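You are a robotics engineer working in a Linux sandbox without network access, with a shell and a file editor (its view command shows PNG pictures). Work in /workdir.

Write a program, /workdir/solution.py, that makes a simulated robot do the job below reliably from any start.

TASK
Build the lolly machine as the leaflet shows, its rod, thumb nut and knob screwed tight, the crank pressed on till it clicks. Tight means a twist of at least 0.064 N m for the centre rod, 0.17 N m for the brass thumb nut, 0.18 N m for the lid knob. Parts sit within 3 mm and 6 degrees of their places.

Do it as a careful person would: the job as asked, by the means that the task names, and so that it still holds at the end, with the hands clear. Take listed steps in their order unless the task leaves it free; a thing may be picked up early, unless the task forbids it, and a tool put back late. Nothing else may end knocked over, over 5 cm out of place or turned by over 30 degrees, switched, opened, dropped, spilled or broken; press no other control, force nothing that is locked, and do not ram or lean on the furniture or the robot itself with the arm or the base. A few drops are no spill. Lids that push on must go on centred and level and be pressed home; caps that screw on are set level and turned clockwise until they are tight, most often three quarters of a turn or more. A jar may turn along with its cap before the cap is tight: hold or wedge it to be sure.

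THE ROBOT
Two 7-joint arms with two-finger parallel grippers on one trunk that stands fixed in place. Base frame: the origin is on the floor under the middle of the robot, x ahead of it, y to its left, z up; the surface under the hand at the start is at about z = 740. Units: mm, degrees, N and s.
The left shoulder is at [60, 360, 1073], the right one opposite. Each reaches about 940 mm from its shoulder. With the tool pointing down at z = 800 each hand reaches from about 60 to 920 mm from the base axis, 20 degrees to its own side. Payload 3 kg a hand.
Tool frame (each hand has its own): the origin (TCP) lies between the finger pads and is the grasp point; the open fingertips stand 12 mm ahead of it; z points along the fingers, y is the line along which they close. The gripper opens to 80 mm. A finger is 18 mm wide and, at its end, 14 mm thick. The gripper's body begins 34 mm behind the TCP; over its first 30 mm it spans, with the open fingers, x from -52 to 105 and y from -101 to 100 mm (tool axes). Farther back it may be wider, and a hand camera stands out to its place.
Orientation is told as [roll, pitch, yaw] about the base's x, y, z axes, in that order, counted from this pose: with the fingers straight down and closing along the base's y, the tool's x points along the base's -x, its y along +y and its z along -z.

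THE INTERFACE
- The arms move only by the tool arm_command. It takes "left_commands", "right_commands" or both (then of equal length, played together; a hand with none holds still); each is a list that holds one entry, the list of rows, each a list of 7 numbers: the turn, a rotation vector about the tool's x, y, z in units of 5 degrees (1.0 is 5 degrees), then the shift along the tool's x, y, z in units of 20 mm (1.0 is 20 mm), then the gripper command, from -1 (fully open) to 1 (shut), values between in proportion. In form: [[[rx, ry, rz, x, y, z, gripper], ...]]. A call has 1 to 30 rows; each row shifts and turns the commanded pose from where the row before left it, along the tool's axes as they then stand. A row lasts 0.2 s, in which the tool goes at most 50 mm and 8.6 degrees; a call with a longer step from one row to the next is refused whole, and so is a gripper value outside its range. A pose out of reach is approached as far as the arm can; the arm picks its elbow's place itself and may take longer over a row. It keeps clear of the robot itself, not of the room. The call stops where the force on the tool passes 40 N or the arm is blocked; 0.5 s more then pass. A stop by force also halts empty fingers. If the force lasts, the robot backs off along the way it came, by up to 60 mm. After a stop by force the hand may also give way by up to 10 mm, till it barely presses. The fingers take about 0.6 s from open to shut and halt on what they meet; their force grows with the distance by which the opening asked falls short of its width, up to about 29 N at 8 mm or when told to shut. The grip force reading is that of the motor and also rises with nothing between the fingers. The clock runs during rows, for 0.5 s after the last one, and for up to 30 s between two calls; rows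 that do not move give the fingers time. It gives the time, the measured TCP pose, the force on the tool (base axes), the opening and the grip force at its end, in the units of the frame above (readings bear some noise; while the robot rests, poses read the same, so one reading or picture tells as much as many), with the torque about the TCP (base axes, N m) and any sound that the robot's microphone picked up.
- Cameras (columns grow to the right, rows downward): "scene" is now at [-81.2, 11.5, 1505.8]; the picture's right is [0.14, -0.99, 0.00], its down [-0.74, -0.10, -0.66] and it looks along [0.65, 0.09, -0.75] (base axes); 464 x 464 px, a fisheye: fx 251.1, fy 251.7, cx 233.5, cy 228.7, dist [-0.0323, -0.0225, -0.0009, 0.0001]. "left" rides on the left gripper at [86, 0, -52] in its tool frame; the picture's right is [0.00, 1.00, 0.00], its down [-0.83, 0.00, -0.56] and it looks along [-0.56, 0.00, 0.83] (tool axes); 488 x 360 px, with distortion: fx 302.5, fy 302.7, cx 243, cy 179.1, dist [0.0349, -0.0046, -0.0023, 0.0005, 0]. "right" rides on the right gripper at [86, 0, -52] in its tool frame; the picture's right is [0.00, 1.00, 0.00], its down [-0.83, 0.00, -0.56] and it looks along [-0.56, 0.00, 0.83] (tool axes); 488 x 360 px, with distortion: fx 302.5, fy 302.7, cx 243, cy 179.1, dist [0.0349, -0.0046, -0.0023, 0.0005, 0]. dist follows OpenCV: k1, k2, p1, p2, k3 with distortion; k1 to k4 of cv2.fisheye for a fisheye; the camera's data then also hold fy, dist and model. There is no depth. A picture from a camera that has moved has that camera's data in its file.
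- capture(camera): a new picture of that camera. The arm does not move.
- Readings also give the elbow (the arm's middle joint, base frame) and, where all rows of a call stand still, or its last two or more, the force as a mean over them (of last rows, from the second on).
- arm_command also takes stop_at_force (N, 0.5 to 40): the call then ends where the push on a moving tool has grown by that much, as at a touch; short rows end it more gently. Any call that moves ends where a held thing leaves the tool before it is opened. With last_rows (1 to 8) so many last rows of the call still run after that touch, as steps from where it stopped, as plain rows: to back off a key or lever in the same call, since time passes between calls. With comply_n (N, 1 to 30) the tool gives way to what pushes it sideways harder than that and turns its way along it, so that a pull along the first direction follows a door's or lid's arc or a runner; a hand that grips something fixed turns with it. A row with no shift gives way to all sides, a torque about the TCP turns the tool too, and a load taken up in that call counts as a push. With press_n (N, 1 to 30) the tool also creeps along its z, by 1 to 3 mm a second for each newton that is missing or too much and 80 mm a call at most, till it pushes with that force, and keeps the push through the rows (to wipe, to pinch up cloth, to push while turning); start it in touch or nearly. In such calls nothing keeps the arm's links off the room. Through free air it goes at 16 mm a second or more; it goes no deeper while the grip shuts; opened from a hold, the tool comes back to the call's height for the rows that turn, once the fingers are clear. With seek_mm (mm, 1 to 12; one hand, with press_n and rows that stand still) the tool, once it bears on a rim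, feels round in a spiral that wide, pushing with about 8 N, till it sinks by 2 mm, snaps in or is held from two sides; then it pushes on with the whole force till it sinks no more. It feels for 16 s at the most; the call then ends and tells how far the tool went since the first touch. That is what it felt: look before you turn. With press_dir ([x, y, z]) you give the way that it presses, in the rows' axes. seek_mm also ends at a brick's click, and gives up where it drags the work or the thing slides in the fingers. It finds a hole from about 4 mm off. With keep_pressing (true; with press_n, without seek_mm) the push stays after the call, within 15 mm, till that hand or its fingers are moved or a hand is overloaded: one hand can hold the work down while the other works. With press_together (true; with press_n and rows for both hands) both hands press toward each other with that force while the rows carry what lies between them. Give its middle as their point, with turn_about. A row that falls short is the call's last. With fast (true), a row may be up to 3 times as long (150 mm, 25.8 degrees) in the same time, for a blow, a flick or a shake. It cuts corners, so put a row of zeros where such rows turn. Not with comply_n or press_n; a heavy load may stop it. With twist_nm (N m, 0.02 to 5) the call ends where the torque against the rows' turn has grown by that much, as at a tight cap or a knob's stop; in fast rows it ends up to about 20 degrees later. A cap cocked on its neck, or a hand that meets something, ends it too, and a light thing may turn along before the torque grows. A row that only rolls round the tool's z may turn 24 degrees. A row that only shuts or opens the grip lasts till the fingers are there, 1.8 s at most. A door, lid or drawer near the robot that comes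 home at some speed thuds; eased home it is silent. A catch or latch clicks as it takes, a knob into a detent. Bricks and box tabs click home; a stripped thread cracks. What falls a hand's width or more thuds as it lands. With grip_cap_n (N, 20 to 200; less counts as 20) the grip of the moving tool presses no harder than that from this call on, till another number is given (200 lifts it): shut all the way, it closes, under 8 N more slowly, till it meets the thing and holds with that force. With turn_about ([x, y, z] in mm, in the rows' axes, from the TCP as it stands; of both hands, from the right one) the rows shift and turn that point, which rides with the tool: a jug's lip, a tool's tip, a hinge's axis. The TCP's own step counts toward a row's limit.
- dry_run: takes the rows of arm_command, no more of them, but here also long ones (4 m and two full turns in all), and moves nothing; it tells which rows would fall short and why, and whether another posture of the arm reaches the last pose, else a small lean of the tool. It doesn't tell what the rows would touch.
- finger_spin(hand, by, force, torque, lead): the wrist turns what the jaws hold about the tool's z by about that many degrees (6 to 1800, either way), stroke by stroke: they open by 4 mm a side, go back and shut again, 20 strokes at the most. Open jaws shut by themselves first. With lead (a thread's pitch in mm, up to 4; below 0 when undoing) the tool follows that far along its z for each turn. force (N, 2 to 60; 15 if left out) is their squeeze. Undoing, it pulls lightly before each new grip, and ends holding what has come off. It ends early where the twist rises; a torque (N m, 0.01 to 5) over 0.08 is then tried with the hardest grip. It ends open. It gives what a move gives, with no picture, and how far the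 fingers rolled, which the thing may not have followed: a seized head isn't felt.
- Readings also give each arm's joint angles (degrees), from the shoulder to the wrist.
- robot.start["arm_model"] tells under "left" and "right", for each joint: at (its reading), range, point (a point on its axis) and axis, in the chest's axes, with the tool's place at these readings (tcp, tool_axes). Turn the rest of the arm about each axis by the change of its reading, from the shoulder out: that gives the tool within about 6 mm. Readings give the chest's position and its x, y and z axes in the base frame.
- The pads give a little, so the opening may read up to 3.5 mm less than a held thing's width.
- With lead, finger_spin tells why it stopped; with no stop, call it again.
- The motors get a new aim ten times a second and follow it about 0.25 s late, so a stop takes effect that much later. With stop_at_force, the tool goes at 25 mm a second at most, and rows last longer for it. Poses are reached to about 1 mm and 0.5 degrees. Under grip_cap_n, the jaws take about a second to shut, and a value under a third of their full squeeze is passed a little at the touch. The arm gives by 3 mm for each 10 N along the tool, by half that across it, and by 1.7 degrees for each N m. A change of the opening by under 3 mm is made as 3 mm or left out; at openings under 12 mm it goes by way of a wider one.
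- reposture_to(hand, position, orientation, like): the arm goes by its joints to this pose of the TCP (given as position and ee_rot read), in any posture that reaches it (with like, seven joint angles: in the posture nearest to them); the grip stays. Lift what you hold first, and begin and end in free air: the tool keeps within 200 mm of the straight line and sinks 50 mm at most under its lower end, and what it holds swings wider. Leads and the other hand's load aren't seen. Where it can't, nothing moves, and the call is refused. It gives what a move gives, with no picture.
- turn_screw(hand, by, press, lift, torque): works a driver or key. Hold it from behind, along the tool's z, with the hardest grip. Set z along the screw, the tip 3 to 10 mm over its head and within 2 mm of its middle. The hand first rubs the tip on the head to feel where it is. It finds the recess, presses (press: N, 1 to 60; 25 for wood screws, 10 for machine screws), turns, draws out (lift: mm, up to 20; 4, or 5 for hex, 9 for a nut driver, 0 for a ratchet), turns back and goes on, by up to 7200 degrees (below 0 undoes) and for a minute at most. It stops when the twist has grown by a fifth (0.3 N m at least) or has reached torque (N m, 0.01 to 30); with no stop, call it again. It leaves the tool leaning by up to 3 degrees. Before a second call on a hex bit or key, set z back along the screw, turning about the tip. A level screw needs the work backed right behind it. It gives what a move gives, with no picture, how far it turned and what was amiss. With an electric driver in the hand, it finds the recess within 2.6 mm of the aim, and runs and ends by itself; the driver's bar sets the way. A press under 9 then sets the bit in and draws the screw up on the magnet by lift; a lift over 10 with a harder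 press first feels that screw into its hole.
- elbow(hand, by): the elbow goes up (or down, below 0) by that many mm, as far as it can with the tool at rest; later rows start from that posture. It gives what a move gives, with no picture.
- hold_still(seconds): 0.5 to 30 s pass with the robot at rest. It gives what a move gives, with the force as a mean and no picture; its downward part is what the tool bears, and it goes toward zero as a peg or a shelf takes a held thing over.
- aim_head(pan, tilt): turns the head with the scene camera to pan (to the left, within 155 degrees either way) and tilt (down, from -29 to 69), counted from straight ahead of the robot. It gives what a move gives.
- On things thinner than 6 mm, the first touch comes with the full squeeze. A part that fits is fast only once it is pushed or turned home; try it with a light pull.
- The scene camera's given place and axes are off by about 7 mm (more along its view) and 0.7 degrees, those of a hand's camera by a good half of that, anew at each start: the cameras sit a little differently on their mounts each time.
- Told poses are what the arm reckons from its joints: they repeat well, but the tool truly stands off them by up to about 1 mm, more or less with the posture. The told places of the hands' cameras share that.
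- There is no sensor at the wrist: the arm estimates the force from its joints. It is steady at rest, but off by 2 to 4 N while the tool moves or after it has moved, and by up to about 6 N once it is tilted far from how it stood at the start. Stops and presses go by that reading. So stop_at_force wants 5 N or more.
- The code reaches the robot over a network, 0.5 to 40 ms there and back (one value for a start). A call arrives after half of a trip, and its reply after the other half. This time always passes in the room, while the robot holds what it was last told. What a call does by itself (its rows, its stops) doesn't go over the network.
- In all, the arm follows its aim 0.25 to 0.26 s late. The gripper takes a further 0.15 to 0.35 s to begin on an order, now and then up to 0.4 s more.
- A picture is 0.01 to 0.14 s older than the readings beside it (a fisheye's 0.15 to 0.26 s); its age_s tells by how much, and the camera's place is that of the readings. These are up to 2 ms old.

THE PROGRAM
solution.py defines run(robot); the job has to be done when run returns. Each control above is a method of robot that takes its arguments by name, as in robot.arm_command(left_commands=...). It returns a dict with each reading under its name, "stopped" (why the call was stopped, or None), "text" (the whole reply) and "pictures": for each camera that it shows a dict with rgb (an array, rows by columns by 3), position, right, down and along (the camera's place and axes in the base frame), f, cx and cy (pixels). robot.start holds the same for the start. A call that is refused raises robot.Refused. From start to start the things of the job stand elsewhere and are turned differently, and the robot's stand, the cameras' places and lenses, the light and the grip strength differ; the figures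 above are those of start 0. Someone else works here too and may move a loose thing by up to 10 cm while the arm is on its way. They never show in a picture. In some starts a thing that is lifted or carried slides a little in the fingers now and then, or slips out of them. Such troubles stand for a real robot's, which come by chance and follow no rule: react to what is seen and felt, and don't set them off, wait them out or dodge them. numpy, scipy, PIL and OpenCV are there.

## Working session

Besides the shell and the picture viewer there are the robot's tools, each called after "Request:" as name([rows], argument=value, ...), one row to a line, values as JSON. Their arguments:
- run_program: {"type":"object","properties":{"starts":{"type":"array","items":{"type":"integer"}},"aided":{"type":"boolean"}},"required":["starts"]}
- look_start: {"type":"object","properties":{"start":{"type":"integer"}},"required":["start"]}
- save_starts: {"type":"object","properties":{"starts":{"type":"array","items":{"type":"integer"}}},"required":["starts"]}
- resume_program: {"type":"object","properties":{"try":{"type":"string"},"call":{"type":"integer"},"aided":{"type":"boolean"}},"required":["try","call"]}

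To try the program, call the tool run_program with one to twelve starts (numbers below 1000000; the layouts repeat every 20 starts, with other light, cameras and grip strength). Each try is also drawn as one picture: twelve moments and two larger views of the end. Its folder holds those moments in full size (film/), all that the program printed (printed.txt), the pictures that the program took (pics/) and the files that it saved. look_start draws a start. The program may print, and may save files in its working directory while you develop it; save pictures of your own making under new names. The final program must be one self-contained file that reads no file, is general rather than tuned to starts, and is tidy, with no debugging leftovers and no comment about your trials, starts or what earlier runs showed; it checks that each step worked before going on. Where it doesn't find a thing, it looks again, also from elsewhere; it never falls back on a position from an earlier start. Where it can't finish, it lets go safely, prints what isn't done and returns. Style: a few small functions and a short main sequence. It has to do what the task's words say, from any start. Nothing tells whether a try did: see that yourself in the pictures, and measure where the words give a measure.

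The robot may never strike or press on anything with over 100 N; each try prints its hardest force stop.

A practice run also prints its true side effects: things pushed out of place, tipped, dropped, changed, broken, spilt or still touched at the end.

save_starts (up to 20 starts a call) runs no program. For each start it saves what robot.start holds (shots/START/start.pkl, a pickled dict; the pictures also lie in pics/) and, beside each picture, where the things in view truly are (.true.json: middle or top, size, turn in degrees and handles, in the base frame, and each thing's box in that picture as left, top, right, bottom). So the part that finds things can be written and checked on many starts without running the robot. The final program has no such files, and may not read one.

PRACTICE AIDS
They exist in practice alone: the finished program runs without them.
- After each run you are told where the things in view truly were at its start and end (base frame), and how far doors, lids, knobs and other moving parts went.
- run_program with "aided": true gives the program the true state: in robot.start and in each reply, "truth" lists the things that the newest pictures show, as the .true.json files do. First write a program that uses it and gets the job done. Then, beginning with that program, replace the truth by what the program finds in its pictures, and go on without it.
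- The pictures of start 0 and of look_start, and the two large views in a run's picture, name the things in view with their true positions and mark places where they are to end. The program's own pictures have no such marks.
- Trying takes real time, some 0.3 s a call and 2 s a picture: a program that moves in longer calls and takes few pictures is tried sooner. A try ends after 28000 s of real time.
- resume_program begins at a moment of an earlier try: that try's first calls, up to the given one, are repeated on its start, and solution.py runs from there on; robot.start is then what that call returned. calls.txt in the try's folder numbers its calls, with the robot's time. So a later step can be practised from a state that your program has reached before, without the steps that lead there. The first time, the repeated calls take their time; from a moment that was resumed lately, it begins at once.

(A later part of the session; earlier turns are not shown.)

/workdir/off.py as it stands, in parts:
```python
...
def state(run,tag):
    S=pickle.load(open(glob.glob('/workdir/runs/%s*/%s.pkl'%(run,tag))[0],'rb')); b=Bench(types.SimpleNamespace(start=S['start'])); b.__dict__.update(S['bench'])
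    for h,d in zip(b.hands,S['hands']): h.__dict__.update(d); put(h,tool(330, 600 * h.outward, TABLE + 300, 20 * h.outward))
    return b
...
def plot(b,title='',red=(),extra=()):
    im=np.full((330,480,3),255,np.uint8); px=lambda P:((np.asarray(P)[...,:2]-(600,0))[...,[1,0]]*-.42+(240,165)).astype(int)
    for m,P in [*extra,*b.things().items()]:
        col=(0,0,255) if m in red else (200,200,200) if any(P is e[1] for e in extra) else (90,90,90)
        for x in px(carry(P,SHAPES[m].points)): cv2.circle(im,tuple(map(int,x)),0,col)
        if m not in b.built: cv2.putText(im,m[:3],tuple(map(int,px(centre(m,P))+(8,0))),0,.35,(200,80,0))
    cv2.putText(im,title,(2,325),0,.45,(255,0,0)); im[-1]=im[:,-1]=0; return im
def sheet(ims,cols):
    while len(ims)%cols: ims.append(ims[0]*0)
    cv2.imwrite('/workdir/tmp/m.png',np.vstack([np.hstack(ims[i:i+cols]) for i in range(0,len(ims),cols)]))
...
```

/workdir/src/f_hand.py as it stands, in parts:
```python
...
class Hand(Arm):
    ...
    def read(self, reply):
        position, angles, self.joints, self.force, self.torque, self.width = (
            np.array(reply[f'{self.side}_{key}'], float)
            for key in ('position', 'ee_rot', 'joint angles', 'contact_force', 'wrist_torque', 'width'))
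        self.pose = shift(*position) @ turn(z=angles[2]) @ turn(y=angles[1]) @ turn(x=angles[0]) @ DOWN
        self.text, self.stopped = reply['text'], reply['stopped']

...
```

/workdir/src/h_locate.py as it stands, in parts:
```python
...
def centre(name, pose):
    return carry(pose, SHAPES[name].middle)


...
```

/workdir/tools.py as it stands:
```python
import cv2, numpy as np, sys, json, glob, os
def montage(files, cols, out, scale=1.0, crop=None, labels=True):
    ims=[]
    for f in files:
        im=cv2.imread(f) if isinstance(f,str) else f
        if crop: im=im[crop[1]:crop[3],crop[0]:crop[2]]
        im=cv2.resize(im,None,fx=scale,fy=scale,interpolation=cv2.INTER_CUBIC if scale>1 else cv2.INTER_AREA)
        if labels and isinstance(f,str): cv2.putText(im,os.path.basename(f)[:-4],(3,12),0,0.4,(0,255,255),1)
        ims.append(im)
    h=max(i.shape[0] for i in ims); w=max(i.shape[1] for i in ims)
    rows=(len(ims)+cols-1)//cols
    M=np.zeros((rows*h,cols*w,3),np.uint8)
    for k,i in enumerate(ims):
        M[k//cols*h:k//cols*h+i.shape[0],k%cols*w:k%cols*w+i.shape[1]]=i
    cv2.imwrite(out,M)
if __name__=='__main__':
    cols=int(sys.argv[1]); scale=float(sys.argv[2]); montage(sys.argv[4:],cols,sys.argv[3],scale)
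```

```bash
cd /workdir && ./lr 046_start153 775 1180 170 | grep -v -e drift -e ' machine ' | awk '!/closer/ || !seen[$1]++'
```

```text
[776 1259s] gripped rod  7.3 7.5 [ 0.7  0.6 -2.8]
[778 1260s] load rod d132 [ 0.02 -0.26 -0.    0.12 -0.1   0.02] 0.65 0.66 7.3 
[781 1266s]    > arm_command heard: thud
[782 1267s] DROP rod [492.25 124.21 140.86]
[782 1267s] TROUBLE the rod slipped out of the fingers  [502.67 119.   886.76]
[783 1267s] NOW rod [495.0, 120.0, 832.0] -173.0 0 @ 783
[792 1284s] search holder d134 1.18
[809 1314s] closer holder d135 0.65 0.88 [0. 0. 1.] [407.24 243.34 757.59]
[825 1342s] slot rod d138 [ 1.21 -0.58 -0.13 -0.63 -1.61 -0.02] 0.12
[825 1342s] slot rod d139 [ 1.21 -0.58 -0.13 -0.63 -1.61 -0.02] 0.12
[825 1342s] slot rod d140 [ 1.21 -0.58 -0.13 -0.63 -1.61 -0.02] 0.12
[829 1346s] search rod d141 1.08
[845 1372s] closer rod d142 0.46 0.59 [ 0.  1. -0.] [776.35 322.2  745.96]
[845 1372s] not ready rod  -99 [ 0.  1. -0.] rod left 1.42 53.54 [0. 0. 1.]
[851 1394s] measure rod d145 [ 4.69  0.    4.17 -0.   10.32 -0.  ] 0.17 0.18
[851 1394s] TROUBLE the rod is not where it was  [0. 0. 0.]
[852 1394s] NOW rod [495.0, 120.0, 832.0] -173.0 0 @ 852
[860 1402s] search holder d147 1.57
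[874 1422s] closer holder d148 0.67 0.87 [0. 0. 1.] [407.36 243.19 757.66]
[890 1450s] slot rod d151 [ 0.87 -0.52 -0.08 -0.25 -0.65  0.03] 0.09
[890 1450s] slot rod d152 [ 0.87 -0.52 -0.08 -0.25 -0.65  0.03] 0.09
[890 1450s] slot rod d153 [ 0.87 -0.52 -0.08 -0.25 -0.65  0.03] 0.09
[896 1461s] search rod d154 0.91
[908 1474s] closer rod d155 0.61 0.44 [ 0.  1. -0.] [813.33 352.12 745.93]
[908 1474s] site   1914.0
[912 1510s] not ready rod  -99 [ 0.  1. -0.] rod
[912 1510s] TROUBLE the rod lies so that no hand can take it  [0. 0. 0.]
[913 1510s] NOW rod [495.0, 120.0, 832.0] -173.0 0 @ 913
[921 1517s] search holder d160 1.55
[935 1536s] closer holder d161 0.66 0.88 [0. 0. 1.] [407.22 243.29 757.65]
[951 1564s] slot rod d164 [ 0.88 -0.7  -0.06 -0.93 -0.98  0.03] 0.11
[951 1564s] slot rod d165 [ 0.88 -0.7  -0.06 -0.93 -0.98  0.03] 0.11
[951 1564s] slot rod d166 [ 0.88 -0.7  -0.06 -0.93 -0.98  0.03] 0.11
[957 1576s] search rod d167 0.88
[969 1591s] closer rod d168 0.53 0.55 [ 0.  1. -0.] [809.56 297.54 745.94]
[969 1591s] not ready rod  -99 [ 0.  1. -0.] rod left 3.09 30.59 [ 0.  1. -0.]
[973 1606s] measure rod d171 [-0.48 -0.   -0.09  0.    0.24 -0.  ] 0.05 0.05
[973 1606s] TROUBLE the rod is not where it was  [0. 0. 0.]
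[974 1606s] NOW rod [495.0, 120.0, 832.0] -173.0 0 @ 974
[982 1618s] search holder d173 1.52
[996 1637s] closer holder d174 0.67 0.88 [0. 0. 1.] [407.35 243.15 757.59]
[1013 1671s] slot rod d177 [ 0.77 -1.07 -0.05 -0.74 -0.89  0.03] 0.09
[1013 1671s] slot rod d178 [ 0.77 -1.07 -0.05 -0.74 -0.89  0.03] 0.09
[1013 1671s] slot rod d179 [ 0.77 -1.07 -0.05 -0.74 -0.89  0.03] 0.09
[1019 1682s] search rod d180 1.03
[1033 1706s] closer rod d181 0.41 0.68 [ 0.  1. -0.] [843.34 231.3  745.92]
[1033 1706s] not ready rod  -99 [ 0.  1. -0.] rod left 2.78 44.94 [0. 0. 1.]
[1035 1720s] tight travel left  5.15
[1039 1728s] measure rod d184 [ 9.39 -0.   -4.96 -0.   11.47 -0.  ] 0.17 0.18
[1039 1728s] TROUBLE the rod is not where it was  [0. 0. 0.]
[1040 1728s] NOW rod [495.0, 120.0, 832.0] -173.0 0 @ 1040
[1048 1741s] search holder d186 1.58
[1064 1767s] closer holder d187 0.67 0.88 [0. 0. 1.] [407.18 243.21 757.65]
[1080 1796s] slot rod d190 [ 0.47 -0.37 -0.07 -0.67 -0.34  0.02] 0.11
[1080 1796s] slot rod d191 [ 0.47 -0.37 -0.07 -0.67 -0.34  0.02] 0.11
[1080 1796s] slot rod d192 [ 0.47 -0.37 -0.07 -0.67 -0.34  0.02] 0.11
[1086 1806s] search rod d193 1.04
[1096 1821s] closer rod d194 0.48 0.63 [-0.07  1.    0.05] [888.53 215.72 734.87]
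[1096 1821s] site   1914.0
[1102 1846s] not ready rod  -99 [-0.07  1.    0.05] rod
[1102 1846s] TROUBLE the rod lies so that no hand can take it  [0. 0. 0.]
[1103 1846s] NOW rod [495.0, 120.0, 832.0] -173.0 0 @ 1103
[1111 1853s] search holder d198 1.56
[1125 1873s] closer holder d199 0.66 0.89 [0. 0. 1.] [407.37 243.42 757.62]
[1141 1901s] slot rod d202 [ 0.9  -0.76 -0.06 -0.45 -0.74  0.03] 0.11
[1141 1901s] slot rod d203 [ 0.9  -0.76 -0.06 -0.45 -0.74  0.03] 0.11
[1141 1901s] slot rod d204 [ 0.9  -0.76 -0.06 -0.45 -0.74  0.03] 0.11
[1147 1911s] search rod d205 1.15
[1161 1931s] closer rod d206 0.45 0.51 [ 0.07  0.99 -0.12] [871.28 217.93 757.88]
[1161 1931s] site   240.63
[1167 1972s] not ready rod  -99 [ 0.07  0.99 -0.12] rod left -3.2 52.5 [ 0.07  0.99 -0.12]
[1170 1981s] held up   [-4.44  8.77 12.57 -5.    0.33 -0.36] [10.6 65.9 -4.7 51.6 13.8 51.5 99.8]
[1170 1981s] TROUBLE the left hand was held up: out of reach  [0. 0. 0.]
[1172 1983s]    > arm_command left hand out of reach, approached as far as the arm can: row 4 (row 4: the arm is stretched; short by 12.0 mm and 0.0 degrees)
[1173 1984s]    > arm_command left hand out of reach, approached as far as the arm can: row 1 (row 1: the arm is stretched; short by 9.0 mm and 5.0 degrees)
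[1174 1985s] held up   [  45.14  278.34  -45.59    9.46  -10.48 -134.44] [  7.6  72.1  -2.9  23.7  11.7  77.4 101.5]
[1174 1985s] tight travel left  4
[1174 1985s] tight travel left  4
[1174 1985s] tight travel left  4
[1174 1985s] tight travel left  4
[1174 1985s] tight travel left  4
[1174 1985s] tight travel left  4
[1174 1985s] tight travel left  4
[1174 1985s] tight travel left  4
[1174 1985s] tight travel left  4
[1174 1985s] tight travel left  4
[1174 1985s] tight travel left  4
[1174 1985s] tight travel left  4
[1174 1985s] tight travel left  4
[1174 1985s] tight travel left  4
[1174 1985s] tight travel left  4
[1174 1985s] tight travel left  4
[1174 1985s] tight travel left  4
[1174 1985s] tight travel left  4
[1174 1985s] tight travel left  4
[1174 1985s] tight travel left  4
[1174 1985s] tight travel left  4
[1174 1985s] tight travel left  4
[1174 1985s] tight travel left  4
[1174 1985s] tight travel left  4
[1174 1985s] tight travel left  4
[1174 1985s] tight travel left  4
[1174 1985s] tight travel left  4
[1174 1985s] tight travel left  4
[1174 1985s] tight travel left  4
[1174 1985s] tight travel left  4
[1174 1985s] tight travel left  4
[1174 1985s] tight travel left  4
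[1174 1985s] tight travel left  4
[1174 1985s] tight travel left  4
[1174 1985s] tight travel left  4
[1174 1985s] tight travel left  4
[1174 1985s] tight travel left  4
[1174 1985s] tight travel left  4
[1174 1985s] tight travel left  4
[1174 1985s] tight travel left  4
[1174 1985s] tight travel left  4
[1174 1985s] tight travel left  4
[1174 1985s] tight travel left  4
[1174 1985s] tight travel left  4
[1174 1985s] tight travel left  4
[1174 1985s] tight travel left  4
[1174 1985s] tight travel left  4
[1174 1985s] tight travel left  4
[1174 1985s] tight travel left  4
[1174 1985s] tight travel left  4
[1174 1985s] tight travel left  4
[1174 1985s] tight travel left  4
[1174 1985s] tight travel left  4
[1174 1985s] tight travel left  4
[1174 1985s] tight travel left  4
[1174 1985s] tight travel left  4
[1174 1985s] tight travel left  4
[1174 1985s] tight travel left  4
[1174 1985s] tight travel left  4
[1174 1985s] tight travel left  4
[1174 1985s] tight travel left  4
[1174 1985s] tight travel left  4
[1174 1985s] tight travel left  4
[1174 1985s] tight travel left  4
[1174 1985s] tight travel left  4
[1174 1985s] tight travel left  4
[1174 1985s] tight travel left  4
[1174 1985s] tight travel left  4
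[1174 1985s] tight travel left  4
[1174 1985s] tight travel left  4
[1174 1985s] tight travel left  4
[1174 1985s] tight travel left  4
[1174 1985s] tight travel left  4
[1174 1985s] tight travel left  4
[1174 1985s] tight travel left  4
[1174 1985s] tight travel left  4
[1174 1985s] tight travel left  4
[1174 1985s] tight travel left  4
[1174 1985s] tight travel left  4
[1174 1985s] tight travel left  4
[1174 1985s] tight travel left  4
[1174 1985s] tight travel left  4
[1174 1985s] tight travel left  4
[1174 1985s] tight travel left  4
[1174 1985s] tight travel left  4
[1174 1985s] tight travel left  4
[1174 1985s] tight travel left  4
[1174 1985s] tight travel left  4
[1174 1985s] tight travel left  4
[1174 1985s] tight travel left  4
[1174 1985s] tight travel left  4
[1174 1985s] tight travel left  4
[1174 1985s] tight travel left  4
[1174 1985s] tight travel left  4
[1174 1985s] tight travel left  4
[1174 1985s] tight travel left  4
[1174 1985s] tight travel left  4
[1174 1985s] tight travel left  4
[1174 1985s] tight travel left  4
[1174 1985s] tight travel left  4
[1174 1985s] tight travel left  4
[1174 1985s] tight travel left  4
[1174 1985s] tight travel left  4
[1174 1985s] tight travel left  4
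[1174 1985s] tight travel left  4
[1174 1985s] tight travel left  4
[1174 1985s] tight travel left  4
[1174 1985s] tight travel left  4
[1174 1985s] tight travel left  4
[1174 1985s] tight travel left  4
[1174 1985s] tight travel left  4
[1174 1985s] tight travel left  4
[1174 1985s] tight travel left  4
[1174 1985s] tight travel left  4
[1174 1985s] tight travel left  4
[1174 1985s] tight travel left  4
[1174 1985s] tight travel left  4
[1174 1985s] tight travel left  4
[1174 1985s] tight travel left  4
[1174 1985s] tight travel left  4
[1174 1985s] tight travel left  4
[1174 1985s] tight travel left  4
[1174 1985s] tight travel left  4
[1174 1985s] tight travel left  4
[1174 1985s] tight travel left  4
[1174 1985s] tight travel left  4
[1174 1985s] tight travel left  4
[1174 1985s] tight travel left  4
[1174 1985s] tight travel left  4
[1174 1985s] tight travel left  4
[1174 1985s] tight travel left  4
[1174 1985s] tight travel left  4
[1174 1985s] tight travel left  4
[1174 1985s] tight travel left  4
[1174 1985s] tight travel left  4
[1174 1985s] tight travel left  4
[1174 1985s] tight travel left  4
[1174 1985s] tight travel left  4
[1174 1985s] tight travel left  4
[1174 1985s] tight travel left  4
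[1174 1985s] tight travel left  4
[1174 1985s] tight travel left  4
[1174 1985s] tight travel left  4
[1174 1985s] tight travel left  4
[1174 1985s] tight travel left  4
[1174 1985s] tight travel left  4
[1174 1985s] tight travel left  4
[1174 1985s] tight travel left  4
[1174 1985s] tight travel left  4
[1174 1985s] tight travel left  4
[1174 1985s] tight travel left  4
[1174 1985s] tight travel left  4
[1174 1985s] tight travel left  4
[1174 1985s] tight travel left  4
[1174 1985s] tight travel left  4
[1174 1985s] tight travel left  4
[1174 1985s] tight travel left  4
[1174 1985s] tight travel left  4
[1174 1985s] tight travel left  4
[1174 1985s] tight travel left  4
[1174 1985s] tight travel left  4
[1174 1985s] tight travel left  4
[1174 1985s] tight travel left  4
[1174 1985s] tight travel left  4
[1174 1985s] tight travel left  4
[1174 1985s] tight travel left  4
[1174 1985s] tight travel left  4
[1174 1985s] tight travel left  4
[1174 1985s] tight travel left  4
[1174 1985s] tight travel left  4
[1174 1985s] tight travel left  4
[1174 1985s] tight travel left  4
[1174 1985s] tight travel left  4
[1174 1985s] tight travel left  4
[1174 1985s] tight travel left  4
[1174 1985s] tight travel left  4
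[1174 1985s] tight travel left  4
[1174 1985s] tight travel left  4
[1174 1985s] tight travel left  4
[1174 1985s] tight travel left  4
[1174 1985s] tight travel left  4
[1174 1985s] tight travel left  4
[1174 1985s] tight travel left  4
[1174 1985s] tight travel left  4
[1174 1985s] tight travel left  4
[1174 1985s] tight travel left  4
[1174 1985s] tight travel left  4
[1174 1985s] tight travel left  4
[1174 1985s] tight travel left  4
[1174 1985s] tight travel left  4
[1174 1985s] tight travel left  4
[1174 1985s] tight travel left  4
[1174 1985s] tight travel left  4
[1174 1985s] tight travel left  4
[1174 1985s] tight travel left  4
[1174 1985s] tight travel left  4
[1174 1985s] tight travel left  4
[1174 1985s] tight travel left  4
[1174 1985s] tight travel left  4
[1174 1985s] tight travel left  4
[1174 1985s] tight travel left  4
[1174 1985s] TROUBLE the body is nowhere to be seen  [0. 0. 0.]
[1175 1985s] NOW body [561.0, 111.0, 798.0] -179.0 0 @ 1175
[1175 1985s] RESULT FAILED rod dev limit
[1177 2004s] TRUTH rod [ 65.9  -37.36  92.  ] yaw 5.62 tilt 0 [  0. 184.] @ 1177
[1177 2004s] RESULT ok bowl
[1178 2005s] TRUTH bowl [  -3.07 -325.78   17.  ] yaw -33.38 tilt 0 [ 0. 33.] @ 1178
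[1178 2005s] plan rotor  left 14.8 67.24 0
[1178 2005s] tight travel left  4
[1178 2005s] TROUBLE the left hand finds no clear way  [0. 0. 0.]
[1179 2005s] tight travel left  4
[1179 2005s] tight travel left  4
[1179 2005s] tight travel left  4
[1179 2005s] tight travel left  4
[1179 2005s] tight travel left  4
[1179 2005s] tight travel left  4
[1179 2005s] tight travel left  4
[1179 2005s] tight travel left  4
[1179 2005s] tight travel left  4
[1179 2005s] tight travel left  4
[1179 2005s] tight travel left  4
[1179 2005s] tight travel left  4
[1179 2005s] tight travel left  4
[1179 2005s] tight travel left  4
[1179 2005s] tight travel left  4
[1179 2005s] tight travel left  4
[1179 2005s] tight travel left  4
[1179 2005s] tight travel left  4
[1179 2005s] tight travel left  4
[1179 2005s] tight travel left  4
[1179 2005s] tight travel left  4
[1179 2005s] tight travel left  4
[1179 2005s] tight travel left  4
[1179 2005s] tight travel left  4
[1179 2005s] tight travel left  4
[1179 2005s] tight travel left  4
[1179 2005s] tight travel left  4
[1179 2005s] tight travel left  4
[1179 2005s] tight travel left  4
[1179 2005s] tight travel left  4
[1179 2005s] tight travel left  4
[1179 2005s] tight travel left  4
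[1179 2005s] tight travel left  4
[1179 2005s] tight travel left  4
[1179 2005s] tight travel left  4
[1179 2005s] tight travel left  4
[1179 2005s] tight travel left  4
[1179 2005s] tight travel left  4
[1179 2005s] tight travel left  4
[1179 2005s] tight travel left  4
[1179 2005s] tight travel left  4
[1179 2005s] tight travel left  4
[1179 2005s] tight travel left  4
[1179 2005s] tight travel left  4
[1179 2005s] tight travel left  4
[1179 2005s] tight travel left  4
[1179 2005s] tight travel left  4
[1179 2005s] tight travel left  4
[1179 2005s] tight travel left  4
[1179 2005s] tight travel left  4
[1179 2005s] tight travel left  4
[1179 2005s] tight travel left  4
[1179 2005s] tight travel left  4
[1179 2005s] tight travel left  4
[1179 2005s] tight travel left  4
[1179 2005s] tight travel left  4
[1179 2005s] tight travel left  4
[1179 2005s] tight travel left  4
[1179 2005s] tight travel left  4
[1179 2005s] tight travel left  4
[1179 2005s] tight travel left  4
[1179 2005s] tight travel left  4
[1179 2005s] tight travel left  4
[1179 2005s] tight travel left  4
[1179 2005s] tight travel left  4
[1179 2005s] tight travel left  4
[1179 2005s] tight travel left  4
[1179 2005s] tight travel left  4
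[1179 2005s] tight travel left  4
[1179 2005s] tight travel left  4
[1179 2005s] tight travel left  4
[1179 2005s] tight travel left  4
[1179 2005s] tight travel left  4
[1179 2005s] tight travel left  4
[1179 2005s] tight travel left  4
[1179 2005s] tight travel left  4
[1179 2005s] tight travel left  4
[1179 2005s] tight travel left  4
[1179 2005s] tight travel left  4
[1179 2005s] tight travel left  4
[1179 2005s] tight travel left  4
[1179 2005s] tight travel left  4
[1179 2005s] tight travel left  4
[1179 2005s] tight travel left  4
[1179 2005s] tight travel left  4
[1179 2005s] tight travel left  4
[1179 2005s] tight travel left  4
[1179 2005s] tight travel left  4
[1179 2005s] tight travel left  4
[1179 2005s] tight travel left  4
[1179 2005s] tight travel left  4
[1179 2005s] tight travel left  4
[1179 2005s] tight travel left  4
[1179 2005s] tight travel left  4
[1179 2005s] tight travel left  4
[1179 2005s] tight travel left  4
[1179 2005s] tight travel left  4
[1179 2005s] tight travel left  4
[1179 2005s] tight travel left  4
[1179 2005s] tight travel left  4
[1179 2005s] tight travel left  4
[1179 2005s] tight travel left  4
[1179 2005s] tight travel left  4
[1179 2005s] tight travel left  4
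[1179 2005s] tight travel left  4
[1179 2005s] tight travel left  4
[1179 2005s] tight travel left  4
[1179 2005s] tight travel left  4
[1179 2005s] tight travel left  4
[1179 2005s] tight travel left  4
[1179 2005s] tight travel left  4
[1179 2005s] tight travel left  4
[1179 2005s] tight travel left  4
[1179 2005s] tight travel left  4
[1179 2005s] tight travel left  4
[1179 2005s] tight travel left  4
[1179 2005s] tight travel left  4
[1179 2005s] tight travel left  4
[1179 2005s] tight travel left  4
[1179 2005s] tight travel left  4
[1179 2005s] tight travel left  4
[1179 2005s] tight travel left  4
[1179 2005s] tight travel left  4
[1179 2005s] tight travel left  4
[1179 2005s] tight travel left  4
[1179 2005s] tight travel left  4
[1179 2005s] tight travel left  4
[1179 2005s] tight travel left  4
[1179 2005s] tight travel left  4
[1179 2005s] tight travel left  4
[1179 2005s] tight travel left  4
[1179 2005s] tight travel left  4
[1179 2005s] tight travel left  4
[1179 2005s] tight travel left  4
[1179 2005s] tight travel left  4
[1179 2005s] tight travel left  4
[1179 2005s] tight travel left  4
[1179 2005s] tight travel left  4
[1179 2005s] tight travel left  4
[1179 2005s] tight travel left  4
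[1179 2005s] tight travel left  4
[1179 2005s] tight travel left  4
[1179 2005s] tight travel left  4
[1179 2005s] tight travel left  4
[1179 2005s] tight travel left  4
[1179 2005s] tight travel left  4
[1179 2005s] tight travel left  4
[1179 2005s] tight travel left  4
[1179 2005s] tight travel left  4
[1179 2005s] tight travel left  4
[1179 2005s] tight travel left  4
[1179 2005s] tight travel left  4
[1179 2005s] tight travel left  4
[1179 2005s] tight travel left  4
[1179 2005s] tight travel left  4
[1179 2005s] tight travel left  4
[1179 2005s] tight travel left  4
[1179 2005s] tight travel left  4
[1179 2005s] tight travel left  4
[1179 2005s] tight travel left  4
[1179 2005s] tight travel left  4
[1179 2005s] tight travel left  4
[1179 2005s] tight travel left  4
[1179 2005s] tight travel left  4
[1179 2005s] tight travel left  4
[1179 2005s] tight travel left  4
[1179 2005s] tight travel left  4
[1179 2005s] tight travel left  4
[1179 2005s] tight travel left  4
[1179 2005s] tight travel left  4
[1179 2005s] tight travel left  4
[1179 2005s] tight travel left  4
[1179 2005s] tight travel left  4
[1179 2005s] tight travel left  4
[1179 2005s] tight travel left  4
[1179 2005s] tight travel left  4
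[1179 2005s] tight travel left  4
[1179 2005s] tight travel left  4
[1179 2005s] tight travel left  4
[1179 2005s] tight travel left  4
[1179 2005s] tight travel left  4
[1179 2005s] tight travel left  4
[1179 2005s] tight travel left  4
[1179 2005s] tight travel left  4
[1179 2005s] tight travel left  4
[1179 2005s] tight travel left  4
[1179 2005s] tight travel left  4
[1179 2005s] tight travel left  4
[1179 2005s] tight travel left  4
[1179 2005s] tight travel left  4
[1179 2005s] tight travel left  4
[1179 2005s] tight travel left  4
[1179 2005s] tight travel left  4
[1179 2005s] tight travel left  4
[1179 2005s] tight travel left  4
[1179 2005s] tight travel left  4
[1179 2005s] tight travel left  4
[1179 2005s] tight travel left  4
[1179 2005s] tight travel left  4
[1179 2005s] tight travel left  4
[1179 2005s] tight travel left  4
[1179 2005s] tight travel left  4
[1179 2005s] tight travel left  4
[1179 2005s] tight travel left  4
[1179 2005s] tight travel left  4
[1179 2005s] tight travel left  4
[1179 2005s] tight travel left  4
[1179 2005s] tight travel left  4
[1179 2005s] tight travel left  4
[1179 2005s] tight travel left  4
[1179 2005s] tight travel left  4
[1179 2005s] tight travel left  4
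[1179 2005s] tight travel left  4
[1179 2005s] tight travel left  4
[1179 2005s] TROUBLE the body is nowhere to be seen  [0. 0. 0.]
[1180 2005s] NOW body [561.0, 111.0, 798.0] -179.0 0 @ 1180
[1180 2005s] tight travel left  4
[1180 2005s] tight travel left  4
[1180 2005s] tight travel left  4
[1180 2005s] tight travel left  4
[1180 2005s] tight travel left  4
[1180 2005s] tight travel left  4
[1180 2005s] tight travel left  4
[1180 2005s] tight travel left  4
[1180 2005s] tight travel left  4
[1180 2005s] tight travel left  4
[1180 2005s] tight travel left  4
[1180 2005s] tight travel left  4
[1180 2005s] tight travel left  4
[1180 2005s] tight travel left  4
[1180 2005s] tight travel left  4
[1180 2005s] tight travel left  4
[1180 2005s] tight travel left  4
[1180 2005s] tight travel left  4
[1180 2005s] tight travel left  4
[1180 2005s] tight travel left  4
[1180 2005s] tight travel left  4
[1180 2005s] tight travel left  4
[1180 2005s] tight travel left  4
[1180 2005s] tight travel left  4
[1180 2005s] tight travel left  4
[1180 2005s] tight travel left  4
[1180 2005s] tight travel left  4
[1180 2005s] tight travel left  4
[1180 2005s] tight travel left  4
[1180 2005s] tight travel left  4
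[1180 2005s] tight travel left  4
[1180 2005s] tight travel left  4
[1180 2005s] tight travel left  4
[1180 2005s] tight travel left  4
[1180 2005s] tight travel left  4
[1180 2005s] tight travel left  4
[1180 2005s] tight travel left  4
[1180 2005s] tight travel left  4
[1180 2005s] tight travel left  4
[1180 2005s] tight travel left  4
[1180 2005s] tight travel left  4
[1180 2005s] tight travel left  4
[1180 2005s] tight travel left  4
[1180 2005s] tight travel left  4
[1180 2005s] tight travel left  4
[1180 2005s] tight travel left  4
[1180 2005s] tight travel left  4
[1180 2005s] tight travel left  4
[1180 2005s] tight travel left  4
[1180 2005s] tight travel left  4
[1180 2005s] tight travel left  4
[1180 2005s] tight travel left  4
[1180 2005s] tight travel left  4
[1180 2005s] tight travel left  4
[1180 2005s] tight travel left  4
[1180 2005s] tight travel left  4
[1180 2005s] tight travel left  4
[1180 2005s] tight travel left  4
[1180 2005s] tight travel left  4
[1180 2005s] tight travel left  4
[1180 2005s] tight travel left  4
[1180 2005s] tight travel left  4
[1180 2005s] tight travel left  4
[1180 2005s] tight travel left  4
[1180 2005s] tight travel left  4
[1180 2005s] tight travel left  4
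[1180 2005s] tight travel left  4
[1180 2005s] tight travel left  4
[1180 2005s] tight travel left  4
[1180 2005s] tight travel left  4
[1180 2005s] tight travel left  4
[1180 2005s] tight travel left  4
[1180 2005s] tight travel left  4
[1180 2005s] tight travel left  4
[1180 2005s] tight travel left  4
[1180 2005s] tight travel left  4
[1180 2005s] tight travel left  4
[1180 2005s] tight travel left  4
[1180 2005s] tight travel left  4
[1180 2005s] tight travel left  4
[1180 2005s] tight travel left  4
[1180 2005s] tight travel left  4
[1180 2005s] tight travel left  4
[1180 2005s] tight travel left  4
[1180 2005s] tight travel left  4
[1180 2005s] tight travel left  4
[1180 2005s] tight travel left  4
[1180 2005s] tight travel left  4
[1180 2005s] tight travel left  4
[1180 2005s] tight travel left  4
[1180 2005s] tight travel left  4
[1180 2005s] tight travel left  4
[1180 2005s] tight travel left  4
[1180 2005s] tight travel left  4
[1180 2005s] tight travel left  4
[1180 2005s] tight travel left  4
[1180 2005s] tight travel left  4
[1180 2005s] tight travel left  4
[1180 2005s] tight travel left  4
[1180 2005s] tight travel left  4
[1180 2005s] tight travel left  4
[1180 2005s] tight travel left  4
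[1180 2005s] tight travel left  4
[1180 2005s] tight travel left  4
[1180 2005s] tight travel left  4
[1180 2005s] tight travel left  4
[1180 2005s] tight travel left  4
[1180 2005s] tight travel left  4
[1180 2005s] tight travel left  4
[1180 2005s] tight travel left  4
[1180 2005s] tight travel left  4
[1180 2005s] tight travel left  4
[1180 2005s] tight travel left  4
[1180 2005s] tight travel left  4
[1180 2005s] tight travel left  4
[1180 2005s] tight travel left  4
[1180 2005s] tight travel left  4
[1180 2005s] tight travel left  4
[1180 2005s] tight travel left  4
[1180 2005s] tight travel left  4
[1180 2005s] tight travel left  4
[1180 2005s] tight travel left  4
[1180 2005s] tight travel left  4
[1180 2005s] tight travel left  4
[1180 2005s] tight travel left  4
[1180 2005s] tight travel left  4
[1180 2005s] tight travel left  4
[1180 2005s] tight travel left  4
[1180 2005s] tight travel left  4
[1180 2005s] tight travel left  4
[1180 2005s] tight travel left  4
[1180 2005s] tight travel left  4
[1180 2005s] tight travel left  4
[1180 2005s] tight travel left  4
[1180 2005s] tight travel left  4
[1180 2005s] tight travel left  4
[1180 2005s] tight travel left  4
[1180 2005s] tight travel left  4
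[1180 2005s] tight travel left  4
[1180 2005s] tight travel left  4
[1180 2005s] tight travel left  4
[1180 2005s] tight travel left  4
[1180 2005s] tight travel left  4
[1180 2005s] tight travel left  4
[1180 2005s] tight travel left  4
[1180 2005s] tight travel left  4
[1180 2005s] tight travel left  4
[1180 2005s] tight travel left  4
[1180 2005s] tight travel left  4
[1180 2005s] tight travel left  4
[1180 2005s] tight travel left  4
[1180 2005s] tight travel left  4
[1180 2005s] tight travel left  4
[1180 2005s] tight travel left  4
[1180 2005s] tight travel left  4
[1180 2005s] tight travel left  4
[1180 2005s] tight travel left  4
[1180 2005s] tight travel left  4
[1180 2005s] tight travel left  4
[1180 2005s] tight travel left  4
[1180 2005s] tight travel left  4
[1180 2005s] tight travel left  4
[1180 2005s] tight travel left  4
[1180 2005s] tight travel left  4
[1180 2005s] tight travel left  4
[1180 2005s] tight travel left  4
[1180 2005s] tight travel left  4
[1180 2005s] tight travel left  4
[1180 2005s] tight travel left  4
[1180 2005s] tight travel left  4
[1180 2005s] tight travel left  4
[1180 2005s] tight travel left  4
[1180 2005s] tight travel left  4
[1180 2005s] tight travel left  4
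[1180 2005s] tight travel left  4
[1180 2005s] tight travel left  4
[1180 2005s] tight travel left  4
[1180 2005s] tight travel left  4
[1180 2005s] tight travel left  4
[1180 2005s] tight travel left  4
[1180 2005s] tight travel left  4
[1180 2005s] tight travel left  4
[1180 2005s] tight travel left  4
[1180 2005s] tight travel left  4
[1180 2005s] tight travel left  4
[1180 2005s] tight travel left  4
[1180 2005s] tight travel left  4
[1180 2005s] tight travel left  4
[1180 2005s] tight travel left  4
[1180 2005s] tight travel left  4
[1180 2005s] tight travel left  4
[1180 2005s] tight travel left  4
[1180 2005s] tight travel left  4
[1180 2005s] tight travel left  4
[1180 2005s] tight travel left  4
[1180 2005s] tight travel left  4
[1180 2005s] tight travel left  4
[1180 2005s] tight travel left  4
[1180 2005s] tight travel left  4
[1180 2005s] tight travel left  4
[1180 2005s] tight travel left  4
[1180 2005s] tight travel left  4
[1180 2005s] tight travel left  4
[1180 2005s] tight travel left  4
[1180 2005s] tight travel left  4
[1180 2005s] tight travel left  4
[1180 2005s] tight travel left  4
[1180 2005s] tight travel left  4
[1180 2005s] tight travel left  4
[1180 2005s] tight travel left  4
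[1180 2005s] tight travel left  4
[1180 2005s] tight travel left  4
[1180 2005s] tight travel left  4
[1180 2005s] tight travel left  4
[1180 2005s] TROUBLE the body is nowhere to be seen  [0. 0. 0.]
```

```bash
cd /workdir && cat > lr <<'EOF'
#!/bin/bash
# lr run from to [width] [maxlines]: log lines of a call range
awk -v a=$2 -v b=$3 '{n=substr($1,2)+0; if ($1 ~ /^\[[0-9]+$/) c=n; if (c>=a && c<=b) print}' $(ls -d /workdir/runs/$1* | tail -1)/log.txt | grep -v -e SAVED -e ' found ' -e ' drift ' -e ' machine ' | awk '!/ (closer|slot) / || !seen[$1]++' | cut -c1-${4:-150} | uniq | head -${5:-60}
EOF
cat src/h_locate.py; cat off.py | tail -50
```

```text
def resting(name, lean):
    """The pose of a thing that lies on the floor of its frame, turned by `lean`, with its middle over the origin."""
    shape = SHAPES[name]
    return shift(*-carry(lean, shape.middle)[:2], -carry(lean, shape.hull)[:, 2].min()) @ lean


def upright(name):
    return resting(name, turn(x={'chute': 16, 'crank': 14, 'coin': 49}.get(name, 0)))


def alike(pose, other, degrees=12):
    """Whether two poses have the same side up."""
    return pose[2, :3] @ other[2, :3] > np.cos(np.radians(degrees))


def comes_to_rest(name, up):
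    """The side of a part that ends up on top when it is let go with the given side up."""
    around = SHAPES[name].hull - SHAPES[name].scatter(3000).mean(0)
    for steps in np.random.default_rng(0).normal(0, 0.015, (100, 80, 3)):
        ups = np.r_[[up], unit(up + steps)]
        up = ups[(ups @ around.T).min(1).argmax()]
    return up


@functools.cache
def leans_of(name):
    """The ways in which a part can come to rest, upright first and then the likeliest."""
    leans = []
    for up in unit(np.random.default_rng(0).normal(size=(60, 3))):
        x, y, z = comes_to_rest(name, up)
        z = abs(z) if name in REVERSIBLE else z
        roll, pitch = np.degrees((np.arcsin(x), np.arctan2(y, z)) if name in KEYED else (0, np.arccos(z)))
        leans.append(resting(name, turn(y=-roll) @ turn(x=pitch)))
    leans = sorted(leans, key=lambda lean: -sum(alike(lean, other) for other in leans))
    leans = [upright(name), *leans, *[resting(name, turn(x=90))] * (name not in KEYED)]
    return [lean for k, lean in enumerate(leans) if not any(alike(lean, other) for other in leans[:k])]


def has_heading(name, pose):
    return name in KEYED or abs(pose[2, 2]) < 0.99


def centre(name, pose):
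    return carry(pose, SHAPES[name].middle)


@functools.cache
def colour_probes(name, up):
    """Points on the top of a thing that lies with the given side up, and as many just around it."""
    shape, up = SHAPES[name], unit(np.array(up))
    count, margin = int(30 + shape.radius / 2), min(0.3 * shape.radius, 40)
    top = shape.scatter(8 * count, up)
    around = top + margin * unit(np.cross(np.random.default_rng(1).normal(size=top.shape), up))
    outward = ((around - top) * (top - shape.middle)).sum(1) > 0
    apart = np.linalg.norm(np.cross(around[:, None] - top, up), axis=2).min(1) * outward
    return np.r_[top[:count], around[np.argsort(-apart)[:count]]]


def others_than(bench, name):
    return bench.shapes([name, *{'holder': SLOTS, 'body': bench.built}.get(name, ())])


def colour_maps(bench, views, name):
    return [(view, view.colours_without(others_than(bench, name), name != 'leaflet')) for view in views]


def colour_counts(maps, name, poses):
    """For poses with the same side up: how many probes show the thing's colour and how many don't, on it and around it."""
    probes = colour_probes(name, tuple(poses[0, 2, :3].round(1)))
    points = probes @ poses[:, :3, :3].transpose(0, 2, 1) + poses[:, None, :3, 3]
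    own, other = np.zeros((2, len(poses), 2))
    for view, colours in maps:
        column, row = np.moveaxis(np.clip(view.project(points) + 0.5, 0, view.size - 1).astype(int), -1, 0)
        seen = colours[row, column].reshape(len(poses), 2, -1)
        own += (seen == COLOURS[name]).sum(2)
        other += 0.7 * (seen == BARE).sum(2) + 0.3 * ((seen != UNSEEN) & (seen != COLOURS[name])).sum(2)
    return own, other


def colour_match(maps, name, poses):
    own, other = colour_counts(maps, name, poses)
    return own[:, 0] / (own + other + 5)[:, 0] - (own[:, 1] + 3) / (own + other + 3)[:, 1]


def likely_poses(maps, name, leans):
    """Rough poses on the table, all unlike each other, where a thing's colour and size fit best."""
    shape, kernel = SHAPES[name], np.ones((7, 7))
    step = min(shape.radius / 4, 20)
    cells = np.stack(np.meshgrid(np.arange(150, 1100, step), span(700, step), TABLE + centre(name, leans[0])[2]), -1)[:, :, 0]
    votes = np.zeros(cells.shape[:2])
    for view, colours in maps:
        seen = cv2.remap(colours, view.project(cells).astype(np.float32), None, cv2.INTER_NEAREST, borderValue=UNSEEN)
        votes += cv2.dilate(1.0 * (seen == COLOURS[name]), kernel) - cv2.erode(1.0 * (seen == BARE), kernel)
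    cells = cells[votes > (-1 if name == 'leaflet' else 0)]
    if not len(cells):
        return []
    spots = np.tile(shift(z=TABLE), (len(cells), 1, 1))
    spots[:, :2, 3] = cells[:, :2]
    yaws = span(40, 20) - 90 if name == 'leaflet' else range(0, 360, 20)
    groups = [spots @ turn(z=yaw) @ lean for lean in leans for yaw in (yaws if has_heading(name, lean) else [0])]
    match, found = np.concatenate([colour_match(maps, name, group) for group in groups]), []
    poses = np.concatenate(groups)[np.argsort(-match)[:(match > max(0.1, match.max() - 0.25)).sum()]]
    probes = np.c_[shape.middle + shape.radius * np.eye(3), np.ones(3)].T
    while len(poses) and len(found) < 4 * len(groups) ** 0.5:
        found.append(poses[0])
        poses = poses[np.linalg.norm((poses - poses[0]) @ probes, axis=1).max(1) > 0.3 * shape.radius]
    return found


def snap_to_edges(views, name, pose, scale):
    """The best (match, pose) among poses on the table around a rough one."""
    about, reach = shift(*centre(name, pose)), scale * min(SHAPES[name].radius / 4, 20)
    yaws = scale * span(10, 5) if has_heading(name, pose) else [0]
    trials = about @ grid(*[span(reach, reach / 3)] * 2, [0], [0], [0], yaws) @ inv(about) @ pose
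    blurs = [max(1.5, reach / 4 * view.focal[0] / np.linalg.norm((view.camera - about)[:3, 3])) for view in views]
    match = share([view.edge_match(SHAPES[name], pose, trials, blur) for view, blur in zip(views, blurs)])
    return match.max(), trials[match.argmax()]


def locate(bench, views, name, leans):
    """The best (score, pose) of a thing on the table; a score over 1 leaves no doubt that it is there."""
    maps = colour_maps(bench, views, name)
    rough = [snap_to_edges(views, name, pose, 1) for pose in likely_poses(maps, name, leans)]
    rough.sort(key=lambda entry: -entry[0] - colour_match(maps, name, entry[1][None])[0])
    found = [(0, None)]
    for _, pose in rough[:4 + len(leans)]:
        for scale in 1, 1 / 3:
            pose = snap_to_edges(views, name, pose, scale)[1]
        spread = (3, 3, 0.1, 0, 0, 4 * has_heading(name, pose))
        pose, edges = fit(views, SHAPES[name], pose, spread, (4, 3, 2, 2), shift(*centre(name, pose)))
        found.append((edges + colour_match(maps, name, pose[None])[0], pose))
    return max(found, key=lambda entry: entry[0])


def rough_poses(views, name, point, leans, scale):
    """A thing near a point with each of the leans and at all headings, the best match first."""
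    rough = [snap_to_edges(views, name, on_table(*point[:2], yaw) @ lean, scale)
             for lean in leans for yaw in (range(0, 360, 18) if has_heading(name, lean) else [0])]
    return [pose for _, pose in sorted(rough, key=lambda entry: -entry[0])]


def fit_resting(views, name, point, leans):
    """Fits (pose, share of edges) of a thing that rests on the table near a point."""
    for lean in leans:
        for pose in rough_poses(views, name, point, [lean], 1)[:3]:
            for scale in 1 / 2, 1 / 6:
                pose = snap_to_edges(views, name, pose, scale)[1]
            spread = (3, 3, 0.1, 0, 0, 4 * has_heading(name, lean))
            yield fit(views, SHAPES[name], pose, spread, (7, 5, 3, 2, 2), shift(*centre(name, pose)))


def fit_propped(views, name, point):
    """Fits (pose, share of edges) of a part that may lean on something; with so much freedom they count for less."""
    shape = SHAPES[name]
    leans = [shift(z=lift) @ resting(name, turn(y=roll) @ turn(x=pitch)) for lift in (2, 13)
             for roll in span(80 * (name in KEYED), 20)
             for pitch in np.arange(-180 * (name in KEYED), 181, 20 / np.cos(np.radians(roll)))]
    for pose in rough_poses(views, name, point, leans, 1.5)[:20]:
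        for scale in 1, 1 / 2, 1 / 2, 1 / 4:
            about, step = shift(*centre(name, pose)), scale * shape.radius / 16
            for nudges in grid(*[span(2 * step, step)] * 3), grid([0], [0], [0], *[scale * span(12, 6)] * 3):
                trials = about @ nudges @ inv(about) @ pose
                pose = trials[share([view.edge_match(shape, pose, trials, max(1.5, 2 * step)) for view in views]).argmax()]
        pose, edges = fit(views, shape, pose, (3, 3, 3, 4, 4, 4), (7, 5, 3, 2, 2), shift(*centre(name, pose)))
        yield pose, edges - 0.06


    r=types.SimpleNamespace(start=pickle.load(open('/workdir/shots/%d/start.pkl'%k,'rb')))
    b=Bench(r); b.places={n:true_pose(t) for n,t in LAY[k].items()}; return b
def state(run,tag):
    S=pickle.load(open(glob.glob('/workdir/runs/%s*/%s.pkl'%(run,tag))[0],'rb')); b=Bench(types.SimpleNamespace(start=S['start'])); b.__dict__.update(S['bench'])
    for h,d in zip(b.hands,S['hands']): h.__dict__.update(d); put(h,tool(330, 600 * h.outward, TABLE + 300, 20 * h.outward))
    return b
def put(h,p): h.pose=p; h.joints=h.postures([p])[0][0]
def dv(run,n):
    d=pickle.load(open(glob.glob('/workdir/runs/%s*/dbg/d%03d.pkl'%(run,n))[0],'rb'))
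    d['view']=View(d['pic'],d['camera'],[(FINGER,p) for s,p in d['blockers'] if s=='finger']); return d
import re,os
def entries(pat,what):
    for f in sorted(glob.glob('/workdir/runs/%s*/log.txt'%pat)):
        run=f.split('/')[-2]
        for l in open(f):
            m=re.match(r'\[(\d+) \d+s\] (%s) (\w*) d(\d+)'%what,l)
            if m: yield run,m.group(2),m.group(3),int(m.group(4)),l
def draw(v,name,pose,zoom=4):
    im=cv2.resize(v.rgb[...,::-1],None,fx=zoom,fy=zoom,interpolation=cv2.INTER_CUBIC)
    px=v.edge_points(SHAPES[name],inv(v.camera)@pose)[1]
    for p in px: cv2.circle(im,tuple(((p+.5)*zoom).astype(int)),1,(0,255,0),-1)
    c=((v.project(centre(name,pose)))*zoom).astype(int); r=int(SHAPES[name].radius*302/np.linalg.norm(v.camera[:3,3]-centre(name,pose))*zoom*1.1)
    return cv2.resize(cv2.getRectSubPix(im,(2*r,2*r),tuple(c.astype(float))),(260,260),interpolation=cv2.INTER_AREA)
def fullbench(k):
    b=mkbench(k); b.places['coin']=b.places['holder']@SLOTS['coin']; b.places['rod']=b.places['holder']@SLOTS['rod']
    b.area=ConvexHull(np.concatenate([carry(p,s.hull)[:,:2] for s,p in b.shapes()])).equations; return b
def plot(b,title='',red=(),extra=()):
    im=np.full((330,480,3),255,np.uint8); px=lambda P:((np.asarray(P)[...,:2]-(600,0))[...,[1,0]]*-.42+(240,165)).astype(int)
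    for m,P in [*extra,*b.things().items()]:
        col=(0,0,255) if m in red else (200,200,200) if any(P is e[1] for e in extra) else (90,90,90)
        for x in px(carry(P,SHAPES[m].points)): cv2.circle(im,tuple(map(int,x)),0,col)
        if m not in b.built: cv2.putText(im,m[:3],tuple(map(int,px(centre(m,P))+(8,0))),0,.35,(200,80,0))
    cv2.putText(im,title,(2,325),0,.45,(255,0,0)); im[-1]=im[:,-1]=0; return im
def sheet(ims,cols):
    while len(ims)%cols: ims.append(ims[0]*0)
    cv2.imwrite('/workdir/tmp/m.png',np.vstack([np.hstack(ims[i:i+cols]) for i in range(0,len(ims),cols)]))
def randbench(seed):
    "layout seed%20 with the loose parts and the body put down anew"
    b=fullbench(seed%20); rng=np.random.default_rng(seed)
    if seed<20: return b
    loose={n:b.places.pop(n) for n in ['body',*SEATS] if n not in SLOTS}; area=b.area
    pool={n:[true_pose(LAY[k][n]) for k in range(20)] for n in loose}
    for n,p in loose.items():
        for _ in range(500):
            q=pool[n][rng.integers(20)]; c=q[:2,3]+rng.normal(0,40,2)
            P=shift(*c)@turn(z=rng.uniform(0,360))@shift(*-p[:2,3])@p
            b.area=np.array([(0,0,-1.)])
            if b.free(n,P[None])[0]>17 and 360<c[0]<830: break
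        b.places[n]=P
    b.area=ConvexHull(np.concatenate([carry(p,s.hull)[:,:2] for s,p in b.shapes()])).equations; return b
```

```bash
cd /workdir && cat > tmp/v1.py <<'EOF'
exec(open('off.py').read())
ims=[]
for run,n in [('046_start155','crank'),('046_start156','globe'),('046_start156','coin'),('046_start157','knob'),('046_start163','knob'),('046_start163','crank'),('046_start163','rod'),('046_start159','rod'),('046_start153','rod')]:
    b=state(run,'trouble_'+n)
    if 'body' not in b.places: b.places['body']=state(run,'coin').places['body']
    ims.append(plot(b,run[-3:]+' '+n,[n])); print(run,n,centre(n,b.places[n]),b.places[n][2,:3])
sheet(ims,3)
EOF
OMP_NUM_THREADS=1 python3 - < tmp/v1.py
```

```text
046_start155 crank [463.72 -94.07 754.55] [-0.08  0.29  0.95]
046_start156 globe [ 968.88 -233.23  788.62] [0.03 0.97 0.23]
046_start156 coin [498.3   76.27 748.75] [ 0.   0.8 -0.6]
046_start157 knob [826.36 221.93 751.57] [ 0.39 -0.5   0.77]
046_start163 knob [756.68  29.38 752.62] [0.17 0.85 0.5 ]
046_start163 crank [ 323.74 -202.72  759.4 ] [-1. -0.  0.]
046_start163 rod [516.84 558.53 805.09] [ 0.17  0.92 -0.35]
046_start159 rod [429.4  172.   745.96] [ 0.  1. -0.]
046_start153 rod [871.28 217.93 757.88] [ 0.07  0.99 -0.12]
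```

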